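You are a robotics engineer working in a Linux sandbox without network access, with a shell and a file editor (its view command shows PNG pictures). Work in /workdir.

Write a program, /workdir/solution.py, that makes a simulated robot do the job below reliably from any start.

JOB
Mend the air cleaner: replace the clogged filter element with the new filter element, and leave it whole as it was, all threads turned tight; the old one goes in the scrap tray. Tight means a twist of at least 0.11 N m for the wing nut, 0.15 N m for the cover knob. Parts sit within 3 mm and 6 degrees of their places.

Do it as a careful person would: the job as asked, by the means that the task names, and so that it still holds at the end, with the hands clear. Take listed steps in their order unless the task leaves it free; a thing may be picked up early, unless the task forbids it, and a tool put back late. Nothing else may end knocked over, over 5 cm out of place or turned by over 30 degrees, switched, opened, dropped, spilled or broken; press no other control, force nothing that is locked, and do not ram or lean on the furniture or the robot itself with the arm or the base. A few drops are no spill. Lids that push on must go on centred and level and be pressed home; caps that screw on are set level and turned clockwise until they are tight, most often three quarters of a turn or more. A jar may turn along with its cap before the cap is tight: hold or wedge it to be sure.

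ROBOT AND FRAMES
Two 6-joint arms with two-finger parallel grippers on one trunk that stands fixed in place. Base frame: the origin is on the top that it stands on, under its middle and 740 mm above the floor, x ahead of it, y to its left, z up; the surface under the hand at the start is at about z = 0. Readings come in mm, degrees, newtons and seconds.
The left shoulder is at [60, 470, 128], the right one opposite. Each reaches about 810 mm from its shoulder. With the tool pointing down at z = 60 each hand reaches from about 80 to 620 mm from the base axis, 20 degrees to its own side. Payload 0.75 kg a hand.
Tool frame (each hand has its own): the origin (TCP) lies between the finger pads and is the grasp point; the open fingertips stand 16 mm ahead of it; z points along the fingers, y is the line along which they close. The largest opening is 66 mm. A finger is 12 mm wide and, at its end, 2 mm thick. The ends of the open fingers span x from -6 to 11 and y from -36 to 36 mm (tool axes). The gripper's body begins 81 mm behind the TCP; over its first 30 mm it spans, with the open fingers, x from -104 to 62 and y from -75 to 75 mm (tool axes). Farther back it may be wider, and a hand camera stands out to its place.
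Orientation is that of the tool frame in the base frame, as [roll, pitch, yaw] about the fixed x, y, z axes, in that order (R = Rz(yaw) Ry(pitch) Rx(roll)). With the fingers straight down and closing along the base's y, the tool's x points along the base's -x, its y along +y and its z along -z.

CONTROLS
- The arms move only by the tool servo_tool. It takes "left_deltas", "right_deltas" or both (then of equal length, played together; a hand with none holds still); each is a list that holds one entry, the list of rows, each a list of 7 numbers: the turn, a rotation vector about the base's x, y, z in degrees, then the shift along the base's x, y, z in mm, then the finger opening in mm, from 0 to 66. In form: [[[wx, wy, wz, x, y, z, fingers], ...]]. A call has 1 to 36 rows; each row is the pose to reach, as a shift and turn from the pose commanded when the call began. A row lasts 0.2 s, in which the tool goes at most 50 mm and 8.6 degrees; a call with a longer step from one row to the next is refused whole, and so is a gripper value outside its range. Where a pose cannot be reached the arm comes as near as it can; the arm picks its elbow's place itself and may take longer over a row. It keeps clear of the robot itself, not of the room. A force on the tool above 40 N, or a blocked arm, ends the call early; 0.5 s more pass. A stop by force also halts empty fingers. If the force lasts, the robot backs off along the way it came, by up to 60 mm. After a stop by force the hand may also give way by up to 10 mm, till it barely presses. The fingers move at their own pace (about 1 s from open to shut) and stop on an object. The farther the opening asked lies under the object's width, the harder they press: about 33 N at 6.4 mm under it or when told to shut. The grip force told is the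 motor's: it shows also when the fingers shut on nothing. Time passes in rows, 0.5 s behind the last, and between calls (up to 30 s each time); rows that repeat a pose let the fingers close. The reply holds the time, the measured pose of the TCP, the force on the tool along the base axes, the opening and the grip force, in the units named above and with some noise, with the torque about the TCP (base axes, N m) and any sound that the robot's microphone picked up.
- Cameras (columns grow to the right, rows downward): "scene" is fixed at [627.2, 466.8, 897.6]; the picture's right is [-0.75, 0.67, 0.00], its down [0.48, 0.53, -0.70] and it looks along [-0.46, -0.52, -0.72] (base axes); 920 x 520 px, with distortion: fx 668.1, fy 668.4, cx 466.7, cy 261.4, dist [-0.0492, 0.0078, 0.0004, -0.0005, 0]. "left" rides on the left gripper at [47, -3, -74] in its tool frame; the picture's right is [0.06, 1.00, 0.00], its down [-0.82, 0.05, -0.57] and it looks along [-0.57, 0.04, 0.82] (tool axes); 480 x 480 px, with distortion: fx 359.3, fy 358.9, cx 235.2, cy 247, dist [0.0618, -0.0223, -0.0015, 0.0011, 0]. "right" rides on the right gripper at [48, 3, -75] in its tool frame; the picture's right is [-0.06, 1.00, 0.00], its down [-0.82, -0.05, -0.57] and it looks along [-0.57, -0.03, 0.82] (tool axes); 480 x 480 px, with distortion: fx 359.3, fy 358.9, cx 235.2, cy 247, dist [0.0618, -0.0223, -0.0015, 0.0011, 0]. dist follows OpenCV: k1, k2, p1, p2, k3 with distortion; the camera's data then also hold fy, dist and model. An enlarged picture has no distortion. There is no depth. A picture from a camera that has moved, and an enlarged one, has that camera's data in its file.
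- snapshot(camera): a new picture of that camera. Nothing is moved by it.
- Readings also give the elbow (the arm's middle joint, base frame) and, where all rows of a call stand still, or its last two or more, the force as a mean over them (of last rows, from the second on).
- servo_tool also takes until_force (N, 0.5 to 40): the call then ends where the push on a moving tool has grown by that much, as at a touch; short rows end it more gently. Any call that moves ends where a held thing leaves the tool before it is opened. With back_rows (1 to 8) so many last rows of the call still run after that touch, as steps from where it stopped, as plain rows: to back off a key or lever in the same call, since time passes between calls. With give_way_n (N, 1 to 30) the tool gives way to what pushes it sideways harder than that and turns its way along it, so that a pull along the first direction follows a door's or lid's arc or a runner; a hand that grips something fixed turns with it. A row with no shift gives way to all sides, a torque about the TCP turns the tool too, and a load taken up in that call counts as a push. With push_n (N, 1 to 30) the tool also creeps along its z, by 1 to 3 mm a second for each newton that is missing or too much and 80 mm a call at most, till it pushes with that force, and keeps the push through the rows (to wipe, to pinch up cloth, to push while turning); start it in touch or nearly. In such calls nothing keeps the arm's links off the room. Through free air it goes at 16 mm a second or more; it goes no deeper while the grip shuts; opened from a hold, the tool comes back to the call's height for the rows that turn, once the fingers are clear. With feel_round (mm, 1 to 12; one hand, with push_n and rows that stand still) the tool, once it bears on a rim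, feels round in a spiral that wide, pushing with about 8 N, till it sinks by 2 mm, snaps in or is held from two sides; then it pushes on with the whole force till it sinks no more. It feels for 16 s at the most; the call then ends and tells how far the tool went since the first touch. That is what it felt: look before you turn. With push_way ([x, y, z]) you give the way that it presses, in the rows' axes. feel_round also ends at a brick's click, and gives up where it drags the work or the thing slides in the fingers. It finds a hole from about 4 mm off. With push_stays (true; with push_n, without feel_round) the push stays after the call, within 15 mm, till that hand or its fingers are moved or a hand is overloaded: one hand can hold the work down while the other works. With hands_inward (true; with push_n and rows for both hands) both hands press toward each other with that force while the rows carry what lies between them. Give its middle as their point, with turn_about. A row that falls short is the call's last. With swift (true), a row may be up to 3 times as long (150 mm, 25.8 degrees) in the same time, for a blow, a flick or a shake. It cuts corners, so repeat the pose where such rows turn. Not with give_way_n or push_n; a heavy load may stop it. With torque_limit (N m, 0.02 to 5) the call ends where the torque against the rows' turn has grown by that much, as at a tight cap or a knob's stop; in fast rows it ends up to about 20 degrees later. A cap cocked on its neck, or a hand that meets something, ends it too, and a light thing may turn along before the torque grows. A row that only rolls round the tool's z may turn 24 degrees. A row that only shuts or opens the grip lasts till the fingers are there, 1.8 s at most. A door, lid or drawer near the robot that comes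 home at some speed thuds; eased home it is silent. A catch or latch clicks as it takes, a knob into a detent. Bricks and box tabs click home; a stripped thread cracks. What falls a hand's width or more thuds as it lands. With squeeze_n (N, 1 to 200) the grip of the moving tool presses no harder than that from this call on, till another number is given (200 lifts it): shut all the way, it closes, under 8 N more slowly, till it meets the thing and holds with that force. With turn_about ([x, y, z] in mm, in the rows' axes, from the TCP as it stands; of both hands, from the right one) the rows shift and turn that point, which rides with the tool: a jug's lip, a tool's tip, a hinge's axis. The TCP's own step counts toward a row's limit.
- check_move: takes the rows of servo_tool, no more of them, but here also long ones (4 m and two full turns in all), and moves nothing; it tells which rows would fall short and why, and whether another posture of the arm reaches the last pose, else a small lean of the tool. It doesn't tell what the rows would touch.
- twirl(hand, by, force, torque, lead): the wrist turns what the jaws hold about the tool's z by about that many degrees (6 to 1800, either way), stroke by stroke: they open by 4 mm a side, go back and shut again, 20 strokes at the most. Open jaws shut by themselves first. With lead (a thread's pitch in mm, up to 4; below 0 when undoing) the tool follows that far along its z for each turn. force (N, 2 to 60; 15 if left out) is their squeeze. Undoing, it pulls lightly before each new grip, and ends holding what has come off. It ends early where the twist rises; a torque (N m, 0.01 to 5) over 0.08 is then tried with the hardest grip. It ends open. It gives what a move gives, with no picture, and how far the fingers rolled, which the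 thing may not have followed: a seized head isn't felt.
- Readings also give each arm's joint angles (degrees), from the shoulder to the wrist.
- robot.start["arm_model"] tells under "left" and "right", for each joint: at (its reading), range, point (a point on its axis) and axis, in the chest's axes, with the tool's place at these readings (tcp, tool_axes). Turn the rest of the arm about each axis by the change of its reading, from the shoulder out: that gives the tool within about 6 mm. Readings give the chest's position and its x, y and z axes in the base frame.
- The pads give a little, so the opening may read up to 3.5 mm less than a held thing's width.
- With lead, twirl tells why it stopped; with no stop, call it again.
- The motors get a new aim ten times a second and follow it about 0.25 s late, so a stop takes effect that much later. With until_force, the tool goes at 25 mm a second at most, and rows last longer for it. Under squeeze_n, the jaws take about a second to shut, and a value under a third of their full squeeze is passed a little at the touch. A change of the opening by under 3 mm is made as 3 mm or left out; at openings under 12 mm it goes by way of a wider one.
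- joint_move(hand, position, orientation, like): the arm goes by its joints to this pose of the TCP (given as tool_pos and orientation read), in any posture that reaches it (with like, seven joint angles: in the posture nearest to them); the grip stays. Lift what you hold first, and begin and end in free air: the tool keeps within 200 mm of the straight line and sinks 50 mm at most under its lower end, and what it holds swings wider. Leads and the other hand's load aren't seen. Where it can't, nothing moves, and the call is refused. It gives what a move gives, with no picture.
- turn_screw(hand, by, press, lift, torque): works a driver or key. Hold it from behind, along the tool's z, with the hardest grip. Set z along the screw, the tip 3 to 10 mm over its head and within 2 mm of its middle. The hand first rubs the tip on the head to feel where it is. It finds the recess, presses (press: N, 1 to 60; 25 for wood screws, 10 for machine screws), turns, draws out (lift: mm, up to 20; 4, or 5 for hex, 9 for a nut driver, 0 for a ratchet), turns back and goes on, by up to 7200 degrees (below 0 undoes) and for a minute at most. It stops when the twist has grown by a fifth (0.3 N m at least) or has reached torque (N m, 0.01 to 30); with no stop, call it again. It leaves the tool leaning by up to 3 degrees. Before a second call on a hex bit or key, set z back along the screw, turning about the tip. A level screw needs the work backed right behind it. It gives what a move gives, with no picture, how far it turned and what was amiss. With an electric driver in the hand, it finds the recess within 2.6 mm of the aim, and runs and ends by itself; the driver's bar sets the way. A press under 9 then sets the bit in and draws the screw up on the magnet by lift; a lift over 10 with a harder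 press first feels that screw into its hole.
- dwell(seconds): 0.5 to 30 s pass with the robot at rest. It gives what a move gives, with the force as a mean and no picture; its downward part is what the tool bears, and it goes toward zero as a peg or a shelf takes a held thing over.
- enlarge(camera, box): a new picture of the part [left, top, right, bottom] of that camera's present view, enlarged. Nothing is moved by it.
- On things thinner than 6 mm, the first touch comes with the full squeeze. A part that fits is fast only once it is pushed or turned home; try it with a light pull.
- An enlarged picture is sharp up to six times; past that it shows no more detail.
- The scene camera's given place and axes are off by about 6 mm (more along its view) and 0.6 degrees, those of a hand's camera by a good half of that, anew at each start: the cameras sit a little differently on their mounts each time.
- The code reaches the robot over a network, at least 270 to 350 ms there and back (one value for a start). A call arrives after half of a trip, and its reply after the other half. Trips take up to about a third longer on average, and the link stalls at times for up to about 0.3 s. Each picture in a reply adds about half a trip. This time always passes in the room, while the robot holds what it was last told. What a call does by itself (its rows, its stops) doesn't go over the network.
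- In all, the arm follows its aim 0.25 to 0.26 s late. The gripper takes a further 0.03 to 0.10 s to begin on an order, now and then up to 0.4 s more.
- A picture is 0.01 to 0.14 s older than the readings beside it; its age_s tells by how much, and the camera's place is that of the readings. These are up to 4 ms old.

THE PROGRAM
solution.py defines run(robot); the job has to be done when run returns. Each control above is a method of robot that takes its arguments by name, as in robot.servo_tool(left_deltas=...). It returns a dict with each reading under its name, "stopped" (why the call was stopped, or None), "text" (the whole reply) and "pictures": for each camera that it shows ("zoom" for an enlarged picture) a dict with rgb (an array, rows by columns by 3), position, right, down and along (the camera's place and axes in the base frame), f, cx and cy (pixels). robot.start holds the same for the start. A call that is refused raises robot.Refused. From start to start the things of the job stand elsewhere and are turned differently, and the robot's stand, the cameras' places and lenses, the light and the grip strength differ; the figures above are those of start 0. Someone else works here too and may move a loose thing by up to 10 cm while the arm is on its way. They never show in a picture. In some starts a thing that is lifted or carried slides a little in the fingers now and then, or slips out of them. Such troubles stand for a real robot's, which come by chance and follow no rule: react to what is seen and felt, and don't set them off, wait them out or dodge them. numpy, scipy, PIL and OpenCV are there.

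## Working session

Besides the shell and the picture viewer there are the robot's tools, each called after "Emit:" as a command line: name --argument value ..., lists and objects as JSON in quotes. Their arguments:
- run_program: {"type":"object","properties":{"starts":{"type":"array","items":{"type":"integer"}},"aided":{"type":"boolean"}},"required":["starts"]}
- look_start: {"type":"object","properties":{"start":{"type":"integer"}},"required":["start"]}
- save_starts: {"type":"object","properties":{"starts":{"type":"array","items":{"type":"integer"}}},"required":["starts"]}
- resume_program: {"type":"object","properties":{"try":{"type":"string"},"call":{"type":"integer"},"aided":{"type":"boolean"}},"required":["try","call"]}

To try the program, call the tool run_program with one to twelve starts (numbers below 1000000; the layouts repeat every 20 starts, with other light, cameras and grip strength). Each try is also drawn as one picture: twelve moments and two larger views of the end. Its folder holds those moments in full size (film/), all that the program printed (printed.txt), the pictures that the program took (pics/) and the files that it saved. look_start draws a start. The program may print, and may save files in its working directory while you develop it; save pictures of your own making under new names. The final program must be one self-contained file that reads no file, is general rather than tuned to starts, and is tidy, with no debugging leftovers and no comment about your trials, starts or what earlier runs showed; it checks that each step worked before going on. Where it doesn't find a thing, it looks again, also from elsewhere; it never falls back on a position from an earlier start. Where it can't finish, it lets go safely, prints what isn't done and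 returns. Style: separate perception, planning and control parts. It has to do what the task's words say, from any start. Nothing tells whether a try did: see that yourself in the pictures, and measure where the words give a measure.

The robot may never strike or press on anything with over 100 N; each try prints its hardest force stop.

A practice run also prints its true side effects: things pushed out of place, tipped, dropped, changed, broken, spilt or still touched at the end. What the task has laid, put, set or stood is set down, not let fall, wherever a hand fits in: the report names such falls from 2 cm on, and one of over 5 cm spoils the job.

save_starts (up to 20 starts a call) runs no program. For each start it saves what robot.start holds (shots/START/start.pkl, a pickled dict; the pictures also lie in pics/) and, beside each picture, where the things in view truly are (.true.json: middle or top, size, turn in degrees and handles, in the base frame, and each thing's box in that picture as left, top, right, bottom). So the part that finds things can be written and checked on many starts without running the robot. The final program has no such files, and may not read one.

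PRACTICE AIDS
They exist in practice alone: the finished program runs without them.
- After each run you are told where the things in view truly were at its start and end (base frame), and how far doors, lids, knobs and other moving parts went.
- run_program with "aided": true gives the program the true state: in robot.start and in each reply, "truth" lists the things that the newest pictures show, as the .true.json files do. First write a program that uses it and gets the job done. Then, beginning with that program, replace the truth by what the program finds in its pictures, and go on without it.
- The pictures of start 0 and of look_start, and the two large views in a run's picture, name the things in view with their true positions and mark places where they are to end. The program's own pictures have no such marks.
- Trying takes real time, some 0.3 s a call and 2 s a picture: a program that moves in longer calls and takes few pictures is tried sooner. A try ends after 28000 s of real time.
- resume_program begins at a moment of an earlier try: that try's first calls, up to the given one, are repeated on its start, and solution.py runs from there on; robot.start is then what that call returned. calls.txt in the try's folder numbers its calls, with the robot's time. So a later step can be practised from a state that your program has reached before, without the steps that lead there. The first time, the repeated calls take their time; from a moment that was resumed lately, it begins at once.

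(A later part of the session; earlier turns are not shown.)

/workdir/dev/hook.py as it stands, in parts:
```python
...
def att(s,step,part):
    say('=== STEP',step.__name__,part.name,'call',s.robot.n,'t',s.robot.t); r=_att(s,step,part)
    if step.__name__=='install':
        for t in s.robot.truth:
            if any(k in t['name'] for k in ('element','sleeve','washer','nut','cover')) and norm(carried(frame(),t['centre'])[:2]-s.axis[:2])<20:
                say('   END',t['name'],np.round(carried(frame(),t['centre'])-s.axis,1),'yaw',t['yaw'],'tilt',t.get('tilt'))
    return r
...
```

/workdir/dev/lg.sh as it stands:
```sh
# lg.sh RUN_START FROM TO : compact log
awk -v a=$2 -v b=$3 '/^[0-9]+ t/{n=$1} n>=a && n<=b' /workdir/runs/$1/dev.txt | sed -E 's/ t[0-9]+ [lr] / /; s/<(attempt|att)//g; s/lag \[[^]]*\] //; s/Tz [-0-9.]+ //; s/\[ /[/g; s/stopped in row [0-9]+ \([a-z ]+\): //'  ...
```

```bash
cd /workdir; for s in 0 13 2 14 8 3; do echo "#### $s"; grep -E '^!!!|^DONE|^FAILED|^=== STEP' runs/033_start$s/dev.txt | sed -E 's/<(attempt|att|mend)//g; s/=== STEP //; s/ t [0-9.]+$//' | cut -c1-150 | awk '/^(remove|install|scrap)/{printf "%s:%s ", substr($1,1,1) substr($2,1,3), $NF; next}{print "\n" $0}'; echo; done
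```

```text
#### 0
rcov:44 rcov:183 rwin:230 rwid:411 rsea:448 rclo:484 inew:528 isea:586 iwid:640 iwin:689 icov:894 icov:932 sclo:1077 
!!! TROUBLE see_on_bench<pick<scrap the clogged filter element is not where it was

DONE 1596.1

#### 13
rcov:44 rcov:169 rwin:214 rwid:404 rsea:437 rclo:472 
!!! SURPRISE checked<remove view 474 cells 10 at [339.5 35.5] near [240. 0. 0.]

!!! SURPRISE checked<remove view 494 cells 6 at [341.67 19.17] near [240. 0. 0.]

!!! SURPRISE checked<remove view 514 cells 3 at [338.33 33.33] near [240. 0. 0.]

!!! SURPRISE checked<park<remove view 564 cells 1 at [330. 75.] near [240. 0. 0.]

!!! SURPRISE checked<park<remove view 588 cells 2 at [337.5 42.5] near [240. 0. 0.]
inew:626 isea:668 iwid:754 iwin:797 icov:988 icov:1027 sclo:1171 
!!! SURPRISE checked<pick<scrap view 1176 cells 7 at [344.29 7.86] near [241.64 -1.29 -1.09]

!!! TROUBLE scrap the clogged filter element does not get into the tray

!!! TROUBLE scrap the clogged filter element does not get into the tray

!!! TROUBLE scrap the clogged filter element does not get into the tray

!!! TROUBLE scrap the clogged filter element does not get into the tray

DONE 2400.4

#### 2
rcov:44 rcov:203 rwin:247 rwid:445 rsea:484 rclo:523 inew:570 
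!!! SURPRISE checked<pick<install view 574 cells 1 at [ 20. -360.] near [ 53.57 -269.83 0.12]

!!! TROUBLE slide_on<install the new filter element lies askew in the fingers

!!! TROUBLE slide_on<install the new filter element lies askew in the fingers
isea:1162 
!!! TROUBLE see_on_bench<pick<install the sealing washer is not where it was
iwid:1248 iwin:1299 icov:1538 icov:1575 sclo:1731 
DONE 2268.4

#### 14
rcov:44 rcov:186 rwin:231 rwid:404 rsea:437 rclo:472 inew:514 isea:560 iwid:608 iwin:647 icov:1144 icov:1179 sclo:1327 
DONE 2018.4

#### 8
rcov:44 rcov:174 rwin:218 rwid:405 rsea:442 rclo:483 
!!! SURPRISE checked<remove view 485 cells 8 at [475. -12.5] near [360. 0. 0.]

!!! SURPRISE checked<remove view 499 cells 1 at [475. 10.] near [360. 0. 0.]
inew:553 
!!! TROUBLE play<play<rise<pick the new filter element left the fingers

!!! TROUBLE slide_on<install the new filter element lies askew in the fingers

!!! TROUBLE slide_on<install the new filter element lies askew in the fingers

!!! TROUBLE play<play<glide<lift_off the new filter element left the fingers

!!! TROUBLE see_on_stud<grasp_on_stud<remove<install the new filter element is not in its place

!!! TROUBLE see_on_stud<grasp_on_stud<remove<install the new filter element is not in its place

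FAILED the new filter element is not in its place

#### 3
rcov:44 rcov:174 
!!! SURPRISE checked<remove view 176 cells 3 at [433.33 276.67] near [320. 310. 0.]

!!! SURPRISE checked<remove view 188 cells 2 at [432.5 272.5] near [320. 310. 0.]

!!! SURPRISE checked<remove view 202 cells 2 at [432.5 272.5] near [320. 310. 0.]
rwin:258 rwid:448 rsea:481 rclo:518 
!!! SURPRISE checked<remove view 520 cells 35 at [371.86 -24.29] near [280. -20. 0.]

!!! SURPRISE checked<remove view 546 cells 31 at [372.26 -27.74] near [280. -20. 0.]

!!! SURPRISE checked<remove view 572 cells 32 at [372.97 -26.88] near [280. -20. 0.]
inew:638 
!!! SURPRISE checked<pick<install view 642 cells 21 at [101.9 174.05] near [205.43 212.89 -0.12]

!!! TROUBLE see_on_bench<pick<install the new filter element is not where it was

!!! TROUBLE slide_on<install the new filter element lies askew in the fingers

!!! TROUBLE slide_on<install the new filter element lies askew in the fingers

!!! TROUBLE slide_on<install the new filter element lies askew in the fingers

!!! TROUBLE slide_on<install the new filter element lies askew in the fingers

!!! SURPRISE checked<park<free_hand<recover view 1130 cells 25 at [167.4 178.4] near [190. 200. 0.]

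!!! SURPRISE checked<park<free_hand<recover view 1156 cells 25 at [132.2 168.2] near [190. 200. 0.]

!!! SURPRISE checked<park<free_hand<recover view 1182 cells 31 at [157.42 191.29] near [190. 200. 0.]

!!! TROUBLE slide_on<install the new filter element lies askew in the fingers

FAILED the new filter element lies askew in the fingers

!!! SURPRISE checked<park<free_hand<leave view 1311 cells 9 at [100. 135.] near [190. 200. 0.]

!!! SURPRISE checked<park<free_hand<leave view 1337 cells 35 at [196.57 196.43] near [190. 200. 0.]

!!! SURPRISE checked<park<free_hand<leave view 1363 cells 25 at [140.4 172.6] near [190. 200. 0.]
```

```bash
cd /workdir; sh dev/lg.sh 033_start8 505 700 170 | grep -v "find<" | cut -c1-175 | awk 'NR<=22 || NR>45' | head -150
```

```text
506 travel<fly<view_from [175.8 389.3 295.9] h-90 tl0.2 F [3 -3 4] w 66.0  
508 travel<fly<view_from [345.5 378.1 293.9] h-90 tl0.1 F [-7 3 -5] w 66.0  
510 travel<fly<view_from [313.6 170.9 295.9] h-90 tl0.2 F [-7 8 -7] w 66.0  
512 travel<fly<view_from [323.5 54.4 221.7] h-58 tl0.4 F [-9 14 -6] w 66.0  
514 travel<fly<approach [233.5 76.8 129.5] h-90 tl0.1 F [1 -1 5] w 53.9  
515 hover<approach<grasp_on_stud [233.8 76.4 120.9] h-90 tl0.1 F [1 -1 4] w 53.9  
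516 hover<approach<grasp_on_stud [232.7 77.3 114.2] h-90 tl0.1 F [1 -2 4] w 53.9  
517 hover<approach<grasp_on_stud [232.8 77.5 106.6] h-90 tl0.1 F [0 -2 4] w 53.9  
SEE clogged filter element sight_on_stud<see_on_stud c0.87 s0.86 v0.91 [232.9 76.2 24.7] moved [-0.7 0.4 -1.3 -0.1 0. 0. ] ERR [-0.6 0.5 -1.3] yaw 0.0 tilt 0.1/0
519 glide<grasp_on_stud<remove [233.4 77.7 97.7] h-90 tl0.7 F [0 1 3] w 53.9  
520 glide<grasp_on_stud<remove [233.8 76.3 92.7] h-90 tl0.2 F [0 -2 4] w 53.9  
521 glide<grasp_on_stud<remove [232.9 76.9 86.1] h-90 tl0.3 F [2 -1 5] w 53.9  
522 glide<grasp_on_stud<remove [232.3 76.2 81.9] h-90 tl0.2 F [-1 -1 4] w 53.9  
523 glide<grasp_on_stud<remove [232.7 75.8 79.1] h-90 tl0.3 F [0 -1 3] w 53.9  
SEE clogged filter element sight_on_stud<see_on_stud c0.88 s0.91 v0.92 [232.9 76.4 24.8] moved [-0.6 0.7 -1.2 -0.3 0.1 -0. ] ERR [-0.6 0.8 -1.2] yaw -0.0 tilt 0.3/0
525 grip<grasp<grasp_on_stud [233.1 76.4 77.3] h-90 tl0.5 F [-3 3 2] w 44.9  
526 glide<lift_off<remove [233.7 77.5 84. ] h-89 tl0.6 F [1 -3 -8] w 44.9  
527 glide<lift_off<remove [233.2 77.7 92.1] h-90 tl0.6 F [1 -1 -6] w 44.9  
528 glide<lift_off<remove [233. 77.6 100. ] h-90 tl0.5 F [2 -2 -7] w 44.9  
529 glide<lift_off<remove [233.2 77.7 108.8] h-90 tl0.5 F [0 -1 -7] w 44.9  
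530 glide<lift_off<remove [233.1 77.4 115.8] h-90 tl0.5 F [2 -2 -6] w 44.9  
531 glide<lift_off<remove [233.2 77.4 123.3] h-89 tl0.5 F [1 -2 -6] w 44.9  
554 travel<fly<see_sleeve [233.2 91.1 124.4] h-90 tl0.2 F [2 -1 5] w 66.0  
SEE foam sleeve see_sleeve<install c0.76 s0.88 v0.91 [232.9 78.4 25.2] moved [-0.7 2.6 -0.8 0.2 0. 0.6] ERR [-0.7 0.6 -0.8] yaw -0.4 tilt 0.2/0
556 travel<fly<view_from [267.6 295.8 222.1] h-42 tl0.1 F [6 -6 2] w 66.0  
558 travel<fly<approach [314.6 252.7 116.2] h-162 tl0.2 F [0 -1 4] w 66.0  
559 hover<approach<pick [315.1 251.8 107.4] h-162 tl0.1 F [1 -1 4] w 66.0  
560 hover<approach<pick [314.8 252.4 101.2] h-163 tl0.1 F [0 -1 5] w 66.0  
561 hover<approach<pick [316.5 252.7 94. ] h-162 tl0.5 F [1 -1 4] w 66.0  
SEE new filter element see_on_bench<pick c0.97 s0.94 v1.00 [315.9 251.7 -1.8] moved [0.4 -0.8 -1.4 0. 0. -0.4] ERR [-0.4 -0.1 -1.8] yaw -0.2 tilt 0.0/0
563 glide<pick<install [316.3 250.8 86.9] h-163 tl0.1 F [0 0 3] w 66.0  
564 glide<pick<install [315.6 251.9 80.3] h-163 tl0.3 F [1 0 3] w 66.0  
565 glide<pick<install [316.7 252.8 74.3] h-163 tl0.6 F [1 -1 5] w 66.0  
566 glide<pick<install [316.1 250.7 66.3] h-163 tl0.2 F [0 -1 4] w 66.0  
567 glide<pick<install [316.2 251.8 58.6] h-163 tl0.4 F [2 -1 4] w 66.0  
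568 glide<pick<install [315.8 252.2 57.1] h-163 tl0.3 F [-1 1 2] w 66.0  
569 glide<pick<install [316.3 251.5 55.9] h-163 tl0.4 F [0 0 3] w 66.0  
570 glide<pick<install [316.4 251.5 54.7] h-163 tl0.4 F [1 -1 4] w 66.0  
571 glide<pick<install [316. 251.9 53. ] h-163 tl0.5 F [1 -1 5] w 66.0  
572 glide<pick<install [315.5 252.3 50.9] h-163 tl0.3 F [-1 1 2] w 66.0  
SEE new filter element see_on_bench<pick c0.95 s0.97 v1.00 [315.8 251.5 -2.1] moved [-0.1 -0.2 -0.4 -0.1 0.3 0. ] ERR [-0.3 -0.3 -2.1] yaw -0.2 tilt 0.3/0
574 grip<grasp<pick [315.4 252.4 50.6] h-163 tl0.3 F [2 -1 5] w 44.9  
!!! TROUBLE play<play<rise<pick the new filter element left the fingers
576 relax<release<free_hand [316.2 252. 92.8] h-162 tl0.8 F [2 -2 -4] w 0.0  
577 grip<release<free_hand [316.2 251.7 93.1] h-162 tl0.7 F [1 0 -4] w 44.7  
578 travel<fly<view_from [234.3 74.9 132. ] h-90 tl0.6 F [-1 -1 5] w 65.6  
579 ANCHOR moved [-0.8 0.5 -3.6 -0.1 0.1 -0. ] adrift False lag [-0.19 -0.29 -0.18 0.43 0.09 -0.16]
SEE new filter element sight_on_stud<seek_on_stud c0.00 s0.00 v0.00 [233.5 75.7 26. ] moved [0. 0. 0. 0. 0. 0.] 
SEE new filter element sight_on_stud<seek_on_stud c0.00 s0.00 v0.00 [233.5 75.7 26. ] moved [0. 0. 0. 0. 0. 0.] 
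SEE new filter element sight_on_stud<seek_on_stud c0.00 s0.00 v0.00 [233.5 75.7 32. ] moved [0. 0. 0. 0. 0. 0.] 
SEE new filter element sight_on_stud<seek_on_stud c0.00 s0.00 v0.00 [233.5 75.7 38. ] moved [0. 0. 0. 0. 0. 0.] 
SEE new filter element sight_on_stud<seek_on_stud c0.00 s0.00 v0.00 [233.5 75.7 44. ] moved [0. 0. 0. 0. 0. 0.] 
SEE new filter element sight_on_stud<seek_on_stud c0.00 s0.00 v0.00 [233.5 75.7 50. ] moved [0. 0. 0. 0. 0. 0.] 
SEE new filter element sight_on_stud<seek_on_stud c0.00 s0.00 v0.00 [233.5 75.7 56. ] moved [0. 0. 0. 0. 0. 0.] 
SEE new filter element sight_on_stud<seek_on_stud c0.00 s0.00 v0.00 [233.5 75.7 62. ] moved [0. 0. 0. 0. 0. 0.] 
SEE new filter element sight_on_stud<seek_on_stud c0.00 s0.00 v0.00 [233.5 75.7 68. ] moved [0. 0. 0. 0. 0. 0.] 
SEE new filter element sight_on_stud<seek_on_stud c0.00 s0.00 v0.00 [233.5 75.7 74. ] moved [0. 0. 0. 0. 0. 0.] 
581 travel<fly<view_from [233.6 74.3 131.5] h-50 tl0.1 F [0 -1 4] w 65.6  
SEE new filter element sight_on_stud<seek_on_stud c0.00 s0.00 v0.00 [233.5 75.7 26. ] moved [0. 0. 0. 0. 0. 0.] 
SEE new filter element sight_on_stud<seek_on_stud c0.00 s0.00 v0.00 [233.5 75.7 26. ] moved [0. 0. 0. 0. 0. 0.] 
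SEE new filter element sight_on_stud<seek_on_stud c0.00 s0.00 v0.00 [233.5 75.7 32. ] moved [0. 0. 0. 0. 0. 0.] 
SEE new filter element sight_on_stud<seek_on_stud c0.00 s0.00 v0.00 [233.5 75.7 38. ] moved [0. 0. 0. 0. 0. 0.] 
SEE new filter element sight_on_stud<seek_on_stud c0.00 s0.00 v0.00 [233.5 75.7 44. ] moved [0. 0. 0. 0. 0. 0.] 
SEE new filter element sight_on_stud<seek_on_stud c0.00 s0.00 v0.00 [233.5 75.7 50. ] moved [0. 0. 0. 0. 0. 0.] 
SEE new filter element sight_on_stud<seek_on_stud c0.00 s0.00 v0.00 [233.5 75.7 56. ] moved [0. 0. 0. 0. 0. 0.] 
SEE new filter element sight_on_stud<seek_on_stud c0.00 s0.00 v0.00 [233.5 75.7 62. ] moved [0. 0. 0. 0. 0. 0.] 
SEE new filter element sight_on_stud<seek_on_stud c0.00 s0.00 v0.00 [233.5 75.7 68. ] moved [0. 0. 0. 0. 0. 0.] 
SEE new filter element sight_on_stud<seek_on_stud c-0.00 s0.00 v0.00 [233.5 75.7 74. ] moved [0. 0. 0. 0. 0. 0.] 
583 travel<fly<view_from [268.7 294.3 221.9] h-41 tl0.2 F [6 -6 2] w 65.6  
585 travel<fly<view_from [257.6 221.7 219.1] h29 tl0.1 F [-3 5 -2] w 65.6  
587 travel<fly<view_from [339.1 313.7 219.3] h-111 tl0.1 F [-6 3 -4] w 65.6  
589 travel<fly<view_from [179.9 391.8 297. ] h-90 tl0.3 F [2 0 -3] w 65.6  
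591 travel<fly<view_from [343.9 381.7 297.4] h-90 tl0.1 F [-6 2 -5] w 65.6  
593 travel<fly<view_from [314.8 171.3 295.1] h-90 tl0.1 F [-7 8 -8] w 65.6  
595 travel<fly<view_from [156.1 201.1 296.4] h-90 tl0.5 F [3 -8 5] w 65.6  
597 travel<fly<see_sleeve [233.4 88.7 125.7] h-90 tl0.3 F [0 -1 4] w 65.6  
SEE foam sleeve see_sleeve<install c0.76 s0.86 v0.91 [233. 78.1 25.4] moved [-0.6 2.4 -0.6 0.1 0. 0.5] ERR [-0.6 0.3 -0.6] yaw -0.5 tilt 0.2/0
599 travel<fly<view_from [265.1 299.2 222.2] h-41 tl0.4 F [7 -5 3] w 65.6  
601 travel<fly<approach [312.9 255.8 115. ] h-163 tl0.2 F [1 0 4] w 65.6  
602 hover<approach<pick [312.2 256.4 107.1] h-163 tl0.2 F [0 -2 4] w 65.6  
603 hover<approach<pick [313.2 256.5 99.9] h-163 tl0.2 F [1 0 4] w 65.6  
604 hover<approach<pick [313.7 257.5 92.6] h-162 tl0.3 F [2 0 4] w 65.6  
SEE new filter element see_on_bench<pick c0.97 s0.94 v1.00 [313.9 255.9 -1.9] moved [0.4 -0.9 -1. 0. -0. 0.2] ERR [-0.3 0.1 -1.9] yaw 0.4 tilt 0.0/0
606 glide<pick<install [313.2 255.6 82.2] h-162 tl0.2 F [-1 0 3] w 65.6  
607 glide<pick<install [313.3 256.9 74. ] h-163 tl0.1 F [1 0 4] w 65.6  
608 glide<pick<install [313. 256.2 66.2] h-162 tl0.2 F [1 -1 5] w 65.6  
609 glide<pick<install [313.5 257.4 57.4] h-163 tl0.4 F [0 -1 5] w 65.6  
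610 glide<pick<install [314. 257.1 54.7] h-162 tl0.4 F [0 -1 4] w 65.6  
611 glide<pick<install [313. 255.5 52.9] h-163 tl0.1 F [1 -1 4] w 65.6  
612 glide<pick<install [313.4 256.8 51.2] h-162 tl0.3 F [0 1 3] w 65.6  
SEE new filter element see_on_bench<pick c0.95 s0.97 v1.00 [313.7 255.9 -2.1] moved [-0.2 -0. -0.2 -0. 0.3 0.1] ERR [-0.4 0. -2.1] yaw 0.4 tilt 0.3/0
614 grip<grasp<pick [313.2 256.9 50.8] h-162 tl0.3 F [0 0 4] w 44.9  
615 rise<pick<install [312.9 257.5 91.2] h-162 tl0.3 F [2 0 -7] w 44.9  
616 travel<fly<approach [232.1 76.9 162.1] h-89 tl0.3 F [0 -1 4] w 44.4  
617 hover<approach<slide_on [232.2 76.6 152.9] h-89 tl0.3 F [0 -1 3] w 44.4  
618 hover<approach<slide_on [232.2 77. 146.3] h-90 tl0.1 F [0 0 4] w 44.4  
619 hover<approach<slide_on [232.7 77. 139.1] h-89 tl0.4 F [0 0 4] w 44.4  
SEE new filter element see_held<slide_on c0.97 s0.92 v0.99 [232.1 77.8 79.5] moved [0. 0.9 -6.6 -0.6 -0. -0. ] ERR [-0.6 0.3 -1.5] yaw -0.3 tilt 0.8/1
SEE new filter element see_held<slide_on c0.97 s0.91 v0.99 [232.1 78.1 79.6] moved [0. 1.2 -6.5 -0.1 0. 0. ] ERR [-0.6 0.5 -1.4] yaw -0.2 tilt 0.4/1
621 trim<slide_on<install [234.6 74.6 138. ] h-89 tl1.0 F [2 -2 2] w 44.4  
622 trim<slide_on<install [234.1 75.3 137.9] h-89 tl0.7 F [-1 3 -1] w 44.4  
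623 trim<slide_on<install [231.9 74.9 137.8] h-89 tl0.6 F [1 -3 1] w 44.4  
624 trim<slide_on<install [233.3 75. 137.9] h-89 tl0.8 F [0 3 -2] w 44.4  
625 glide<slide_on<install [232.8 74.5 132.2] h-89 tl0.6 F [-1 3 2] w 44.4  
626 glide<slide_on<install [233.2 74.4 128.7] h-89 tl0.4 F [0 -1 4] w 44.4  
627 glide<slide_on<install [233.2 74.7 124.8] h-89 tl0.3 F [0 0 3] w 44.4  
628 glide<slide_on<install [233.1 74.2 120.9] h-89 tl0.3 F [1 -1 2] w 44.4  
629 glide<slide_on<install [233.5 74.1 117.3] h-90 tl0.4 F [0 -2 4] w 44.4  
630 glide<slide_on<install [232.9 74.9 112.4] h-89 tl0.4 F [1 -2 4] w 44.7  
631 glide<slide_on<install [233.2 73.6 108.8] h-89 tl0.4 F [-1 2 1] w 44.7  
632 glide<slide_on<install [233.7 74.2 107.1] h-89 tl0.2 F [3 -6 10] w 44.7  
633 glide<slide_on<install [232.6 75.2 114. ] h-90 tl0.2 F [1 -2 -6] w 44.7  
634 glide<slide_on<install [233.4 74.9 116.8] h-89 tl0.1 F [0 -2 -7] w 44.7  
SEE new filter element see_held<slide_on c0.98 s1.00 v0.96 [232.5 66.1 59.6] moved [-0. -10.1 2. -13.7 -0.1 -0.3] ERR [-0. 0.8 -1. ] yaw -0.8 tilt 13.8/14
636 glide<lift_off<slide_on [233.9 74.8 124.1] h-89 tl0.4 F [1 -2 -6] w 44.7  
637 glide<lift_off<slide_on [233.9 75.5 130.6] h-89 tl0.9 F [2 -1 -7] w 44.7  
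638 glide<lift_off<slide_on [233.7 75.6 138.7] h-89 tl1.3 F [0 -1 -6] w 44.7  
639 glide<lift_off<slide_on [233.8 76.2 145.7] h-89 tl1.8 F [0 -2 -7] w 44.7  
640 glide<lift_off<slide_on [233.9 76.1 154. ] h-89 tl2.1 F [1 -1 -6] w 44.7  
641 glide<lift_off<slide_on [233.6 76.7 160.6] h-90 tl2.3 F [0 -2 -6] w 44.7  
642 glide<lift_off<slide_on [233.4 77.5 169.5] h-90 tl2.7 F [1 -2 -6] w 44.7  
643 glide<lift_off<slide_on [233.6 77. 176.8] h-89 tl2.7 F [1 -2 -6] w 44.7  
644 glide<lift_off<slide_on [233.2 78.1 182.4] h-89 tl2.7 F [1 -1 -6] w 44.7  
645 glide<lift_off<slide_on [233.3 78.3 183.7] h-89 tl2.8 F [1 -3 -6] w 44.7  
646 travel<fly<approach [231.8 71.6 166.1] h-89 tl13.6 F [-4 12 -5] w 44.7  
647 hover<approach<slide_on [233. 71.9 158. ] h-89 tl14.0 F [1 -1 4] w 44.7  
648 hover<approach<slide_on [232.8 72.3 151.8] h-89 tl14.0 F [1 -2 3] w 44.7  
649 hover<approach<slide_on [232.8 72.4 144.6] h-89 tl14.0 F [1 -2 4] w 44.7  
SEE new filter element see_held<slide_on c0.97 s1.00 v0.99 [231.6 77.2 86.1] moved [-0. -0.6 -0.2 -1.1 0. -0. ] ERR [0. 0.8 -0.9] yaw -0.6 tilt 0.9/2
SEE new filter element see_held<slide_on c0.96 s1.00 v0.99 [231.6 77.7 86.3] moved [-0.1 -0.1 -0. -0.2 0. 0. ] ERR [0. 0.9 -0.7] yaw -0.6 tilt 0.1/2
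651 glide<slide_on<install [233.1 71.3 138.6] h-89 tl14.1 F [0 -2 4] w 44.7  
652 glide<slide_on<install [232.9 72.2 135.9] h-89 tl14.3 F [2 -2 2] w 44.7  
653 trim<slide_on<install [233.1 71.1 134.7] h-89 tl14.1 F [0 1 0] w 44.7  
654 glide<slide_on<install [232.4 71.2 130.5] h-89 tl14.0 F [2 -3 4] w 44.7  
655 glide<slide_on<install [232.4 70.8 126.5] h-89 tl14.0 F [1 -2 4] w 44.7  
656 glide<slide_on<install [232.5 71.3 122.8] h-89 tl14.1 F [-1 1 2] w 44.7  
657 glide<slide_on<install [233. 70.5 118.8] h-89 tl13.9 F [1 0 3] w 44.7  
658 glide<slide_on<install [233.8 70.8 116.6] h-89 tl14.0 F [-1 1 4] w 44.7  
659 glide<slide_on<install [233.6 70.9 111.6] h-89 tl13.9 F [1 -2 5] w 44.7  
660 glide<slide_on<install [233.2 70.5 108.5] h-89 tl13.6 F [1 -2 3] w 44.7  
661 glide<slide_on<install [233.8 70.5 105.8] h-89 tl13.7 F [1 -1 6] w 44.7  
662 glide<slide_on<install [234.7 70.8 104. ] h-89 tl13.6 F [4 -6 10] w 44.7  
663 glide<slide_on<install [232.6 71.3 110.4] h-89 tl13.6 F [0 -2 -6] w 44.7  
664 glide<slide_on<install [233. 71.3 113. ] h-89 tl13.6 F [1 0 -7] w 44.7  
SEE new filter element see_held<slide_on c0.86 s0.55 v0.95 [231.6 89.5 59.1] moved [-0.2 13.4 4. 11.2 0.1 -2.7] ERR [0.1 3.5 -0.3] yaw -2.2 tilt 10.8/20
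!!! TROUBLE slide_on<install the new filter element lies askew in the fingers
666 glide<lift_off<free_hand [232.7 71.2 120.8] h-89 tl13.9 F [1 -1 -7] w 44.7  
667 glide<lift_off<free_hand [232.5 71.4 127.4] h-89 tl13.9 F [2 -1 -6] w 44.7  
668 glide<lift_off<free_hand [231.2 70.4 134.4] h-90 tl13.9 F [2 -2 -6] w 44.7  
669 glide<lift_off<free_hand [231.4 71.1 140. ] h-89 tl14.0 F [1 -2 -7] w 44.7  
```

```bash
cd /workdir; for s in 0 13 14 2 3; do echo "### $s"; awk '/STEP remove clogged/{f=1} /STEP install seal/{f=0} f' runs/033_start$s/dev.txt | grep -E "SEE (foam|clogged.*see_on_stud|new.*see_held)|^!!! T|END|slide_on<" | sed -E 's/ t[0-9]+ [lr] / /; s/<(attempt|att)//g; s/lag \[[^]]*\] //; s/Tz [-0-9.]+ //; s/\[ /[/g; s/ filter element//; s/<slide_on<install//; s/c[0-9.]+ s([0-9.]+) v[0-9.]+/s\1/' | grep -v -E "^[0-9]+ (hover|trim)" | cut -c1-150 | head -$([ $s = 3 -o $s = 2 ] && echo 22 || echo 6); done
```

```text
### 0
SEE clogged sight_on_stud<see_on_stud s0.91 [169.7 -76.8 25.5] moved [0.3 -1.5 -0.5 0.4 -0. -0.2] ERR [0.3 -1.6 -0.5] yaw -0.2 tilt 0.4/0
SEE clogged sight_on_stud<see_on_stud s0.88 [170. -75.6 24.2] moved [0.6 -0.3 -1.8 0.4 -0. -0. ] ERR [0.6 -0.5 -1.8] yaw -0.0 tilt 0.4/0
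SEE foam sleeve see_sleeve<install s0.89 [169.5 -75.7 25.1] moved [0.1 -0.4 -0.9 -0.1 -0. -0. ] ERR [0.1 -0.4 -0.9] yaw -0.0 tilt 0.1/0
SEE new see_held<slide_on s0.90 [168.8 -76. 86.6] moved [-0. 0.7 0.1 0.7 -0. -0.1] ERR [0.4 -0.9 -2.4] yaw 0.1 tilt 0.5/0
SEE new see_held<slide_on s0.88 [168.8 -76.3 86.7] moved [-0. 0.4 0.2 0.2 -0. -0. ] ERR [0.4 -1. -2.3] yaw 0.1 tilt 0.0/0
556 glide [170.3 -76.8 136.1] h90 tl0.4 F [1 0 3] w 44.9  
### 13
SEE clogged sight_on_stud<see_on_stud s0.99 [122.5 -12.2 26. ] moved [-1.4 1.7 -0. -0.2 0.1 -0.5] ERR [-0.3 1.8 -0. ] yaw -0.5 tilt 0.2/0
SEE clogged sight_on_stud<see_on_stud s0.89 [122.3 -13.2 24.9] moved [-1.6 0.8 -1.1 -0.4 -0. -0.2] ERR [-0.6 0.9 -1.1] yaw -0.2 tilt 0.4/0
SEE foam sleeve see_sleeve<install s0.87 [123.6 -13.4 25.7] moved [-0.3 0.5 -0.3 0.1 0. -0.1] ERR [-0.3 0.5 -0.3] yaw -0.1 tilt 0.1/0
SEE new see_held<slide_on s1.00 [124. -13.4 86.8] moved [-0. 0.2 0.1 -0.4 0. -0. ] ERR [0.1 0.7 -1.2] yaw -0.1 tilt 0.4/0
SEE new see_held<slide_on s1.00 [124. -13.2 86.8] moved [-0. 0.4 0.1 -0.1 0. 0. ] ERR [0.1 0.8 -1.2] yaw -0.1 tilt 0.1/0
650 glide [120.7 -14.2 132. ] h-90 tl0.3 F [0 -1 3] w 44.9  
### 14
SEE clogged sight_on_stud<see_on_stud s0.91 [173.3 -127.4 24.5] moved [0.4 -1.1 -1.5 0.1 -0.1 -0.4] ERR [0.4 -1.2 -1.5] yaw -0.4 tilt 0.1/0
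SEE clogged sight_on_stud<see_on_stud s0.87 [173.3 -126.6 23.8] moved [0.5 -0.4 -2.2 0.7 0.1 -0.2] ERR [0.5 -0.6 -2.2] yaw -0.2 tilt 0.7/0
SEE foam sleeve see_sleeve<install s0.85 [173.1 -126.4 24.9] moved [0.2 -0.1 -1.1 -0.1 -0. -0.1] ERR [0.2 -0.1 -1.1] yaw -0.1 tilt 0.1/0
SEE new see_held<slide_on s1.00 [173.1 -125.8 87.2] moved [-0.1 -0.6 0.4 0.7 -0. 0.2] ERR [0.2 -0.9 -1.8] yaw -0.1 tilt 0.9/0
SEE new see_held<slide_on s1.00 [173.1 -126.2 87.3] moved [-0.1 -1. 0.5 0.2 0. 0.1] ERR [0.2 -1. -1.7] yaw -0.1 tilt 0.4/0
538 glide [173.8 -126.4 135.9] h90 tl0.2 F [1 0 3] w 44.8  
### 2
SEE clogged sight_on_stud<see_on_stud s0.97 [121.2 -109.3 25. ] moved [-0.5 -1.1 -1. 0. -0.1 -0.1] ERR [-0.6 -1.1 -1. ] yaw -0.1 tilt 0.1/0
SEE clogged sight_on_stud<see_on_stud s0.95 [120.9 -109. 24.9] moved [-0.8 -0.8 -1.1 0.5 0. 0.2] ERR [-0.8 -1. -1.1] yaw 0.2 tilt 0.5/0
SEE foam sleeve see_sleeve<install s0.80 [121.7 -110.3 25.2] moved [-0. -2.1 -0.8 -0.1 0. 0. ] ERR [-1. -0. -0.8] yaw 0.0 tilt 0.1/0
SEE new see_held<slide_on s0.96 [121.9 -108. 88.4] moved [0. 0.5 0.1 1.2 -0. 0.1] ERR [-0. -0.3 -1.6] yaw -0.1 tilt 1.3/1
SEE new see_held<slide_on s0.87 [121.8 -108.7 88.6] moved [-0.1 -0.3 0.3 0.2 0. 0.1] ERR [-0.1 -0.6 -1.4] yaw -0.0 tilt 0.4/1
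614 glide [120.3 -108.7 139.3] h90 tl0.1 F [1 2 4] w 44.9  
615 glide [121. -108.9 136.8] h90 tl0.4 F [0 0 3] w 44.9  
616 glide [121.1 -108.1 133.9] h90 tl0.3 F [1 2 4] w 44.9  
617 glide [121.5 -108.9 133. ] h90 tl0.6 F [1 3 4] w 44.9  
621 glide [121.2 -108.7 130.3] h90 tl0.4 F [1 2 5] w 44.9  
622 glide [120.5 -108.6 127.2] h90 tl0.4 F [0 2 4] w 44.9  
623 glide [120.7 -108.4 124.1] h90 tl0.7 F [0 3 4] w 44.9  
624 glide [121.1 -108.5 121.2] h90 tl0.8 F [0 1 4] w 44.9  
625 glide [121.2 -108.4 118.3] h90 tl0.9 F [1 2 4] w 44.9  
626 glide [120.7 -108.5 115.4] h90 tl0.9 F [1 1 4] w 44.9  
627 glide [121.3 -108.3 112.5] h90 tl1.0 F [1 1 4] w 44.9  
628 glide [121.1 -108.5 108.9] h90 tl0.9 F [0 3 5] w 44.9  
629 glide [121.1 -108.1 105.9] h90 tl1.0 F [0 1 4] w 44.9  
630 glide [120.7 -107.6 102.5] h90 tl1.0 F [0 1 6] w 44.9  
631 glide [121.1 -107.7 101.8] h90 tl1.2 F [0 3 14] w 44.9  
632 glide [121.4 -108.9 106.5] h90 tl1.2 F [0 0 -6] w 44.9  
633 glide [120.7 -109.8 111.1] h90 tl1.2 F [0 1 -8] w 44.9  
### 3
SEE clogged sight_on_stud<see_on_stud s0.95 [173.1 21.9 26.2] moved [-1.2 2. 0.2 -0.3 0.1 -0.9] ERR [-0.1 2.1 0.2] yaw -0.9 tilt 0.3/0
SEE clogged sight_on_stud<see_on_stud s0.78 [172.9 21.9 25.6] moved [-1.4 2. -0.4 -0.6 0.1 -0.3] ERR [-0.4 2.3 -0.4] yaw -0.3 tilt 0.6/0
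SEE foam sleeve see_sleeve<install s0.90 [173.9 20.7 25.9] moved [-0.5 0.8 -0.1 0. 0. -0.1] ERR [-0.4 0.8 -0.1] yaw -0.1 tilt 0.0/0
!!! TROUBLE see_on_bench<pick<install the new is not where it was
SEE foam sleeve see_sleeve<install s0.89 [174.1 20.7 25.8] moved [-0.2 0.8 -0.2 0. 0. -0.1] ERR [-0.2 0.8 -0.2] yaw -0.1 tilt 0.0/0
SEE new see_held<slide_on s0.91 [172.1 22.8 87.6] moved [0.1 -0.2 -0. -0.7 -0. 0.1] ERR [-0.3 1.1 -0.4] yaw 0.0 tilt 0.5/0
SEE new see_held<slide_on s0.91 [172.1 23.1 87.7] moved [0.1 0.1 0.1 -0.2 -0. 0.1] ERR [-0.3 1.2 -0.3] yaw 0.0 tilt 0.2/0
716 glide [172.9 23. 135.8] h-90 tl0.3 F [1 0 4] w 44.9  
717 glide [172.7 22.9 130.3] h-90 tl0.2 F [0 -1 4] w 44.9  
719 glide [173.7 22.3 124.4] h-89 tl0.2 F [0 -2 4] w 44.9  
720 glide [173.9 22.5 118.7] h-90 tl0.2 F [0 2 1] w 44.9  
721 glide [173.8 22.4 113.5] h-90 tl0.5 F [0 3 1] w 44.9  
722 glide [173.5 22.3 109.9] h-90 tl0.7 F [1 0 7] w 45.1  
723 glide [173.7 21.7 105.7] h-90 tl0.8 F [0 -2 7] w 45.1  
724 glide [173.3 22. 101.4] h-90 tl0.9 F [1 -3 5] w 44.9  
725 glide [173.1 22.4 97.3] h-89 tl1.0 F [1 -1 8] w 45.0  
726 glide [173. 22.4 101. ] h-90 tl1.3 F [3 -8 -6] w 44.7  
727 glide [173.3 22.6 105.5] h-90 tl1.4 F [2 -4 -6] w 44.7  
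728 glide [173.1 20.2 108.9] h-89 tl1.7 F [1 -3 -6] w 44.7  
SEE new see_held<slide_on s0.93 [171. 20.7 69.7] moved [0.5 0.9 13. 1.3 0. -0.8] ERR [0.3 1.7 -0.3] yaw -0.7 tilt 1.5/4
SEE new see_held<slide_on s0.86 [171.1 19.7 68.9] moved [0.6 -0. 12.2 0.1 -0. -0.7] ERR [0.4 1.3 -1.1] yaw -0.6 tilt 1.8/4
730 glide [173.9 21.8 104.4] h-89 tl1.4 F [0 1 2] w 44.7  
```

```bash
cd /workdir; grep -n -i "squeeze" dev/x[4-9].py dev/s4.py dev/e*.py dev/lib0.py | cut -c1-220 | head -20; ls runs | head -60 | tr '\n' ' '
```

```text
dev/x4.py:45:            say('glide',a.glide(at(c,p.seat+p.hold))); a.grip(0,p.squeeze); TAG[0]='on '+p.name; a.look()
dev/x5.py:44:            say('glide',a.glide(at(c,p.seat+p.hold))); a.grip(0,p.squeeze); see('on '+p.name)
dev/x6.py:45:            say('glide',a.glide(at(c,p.seat+p.hold))); a.grip(0,p.squeeze); see('on '+p.name)
dev/x6.py:55:            a.rise(165); a.travel(at(P,165,h),opening=p.opening); a.hover(at(P,p.hold,h),45); see('over2 '+p.name); a.glide(at(P,p.hold,h)); a.grip(0,p.squeeze); a.rise(132+p.hold); see('held '+p.name,tag)
dev/x7.py:45:            say('glide',a.glide(at(c,p.seat+p.hold))); a.grip(0,p.squeeze); see('on '+p.name)
dev/x7.py:55:            a.rise(165); a.travel(at(P,165,h),opening=p.opening); a.hover(at(P,p.hold,h),45); see('over2 '+p.name); a.glide(at(P,p.hold,h)); a.grip(0,p.squeeze); a.rise(132+p.hold); see('held '+p.name,tag)
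dev/e.py:24:        glide(a,C+[0,0,66],-90); a.snap(); b.zoom([200,140,320,260]); grip(a,0,squeeze_n=8); a.snap(); b.zoom([200,140,320,260]); up(a,50,speed=6);  b.zoom([200,140,320,260]); tr('foam','clog'); up(a,60,speed
002_start5 003_start4 004_start4 005_start4 006_start4 007_start4 008_start4 009_start4 010_start4 011_start4 012_start4 013_start0 013_start11 013_start12 013_start4 014_start0 014_start12 014_start4 015_start0 015_start12 015_start14 015_start4 016_start4 017_start4 018_start4 019_start4 020_start4 021_start4 022_start4 023_start4 024_start0 024_start12 024_start4 025_start13 025_start14 025_start2 025_start9 026_start0 026_start4 026_start6 027_start0 027_start2 027_start4 027_start6 028_start13 028_start2 028_start6 029_start13 029_start2 030_start0 030_start13 030_start2 030_start6 031_start0 031_start13 031_start22 032_start0 032_start13 032_start6 033_start0 
```

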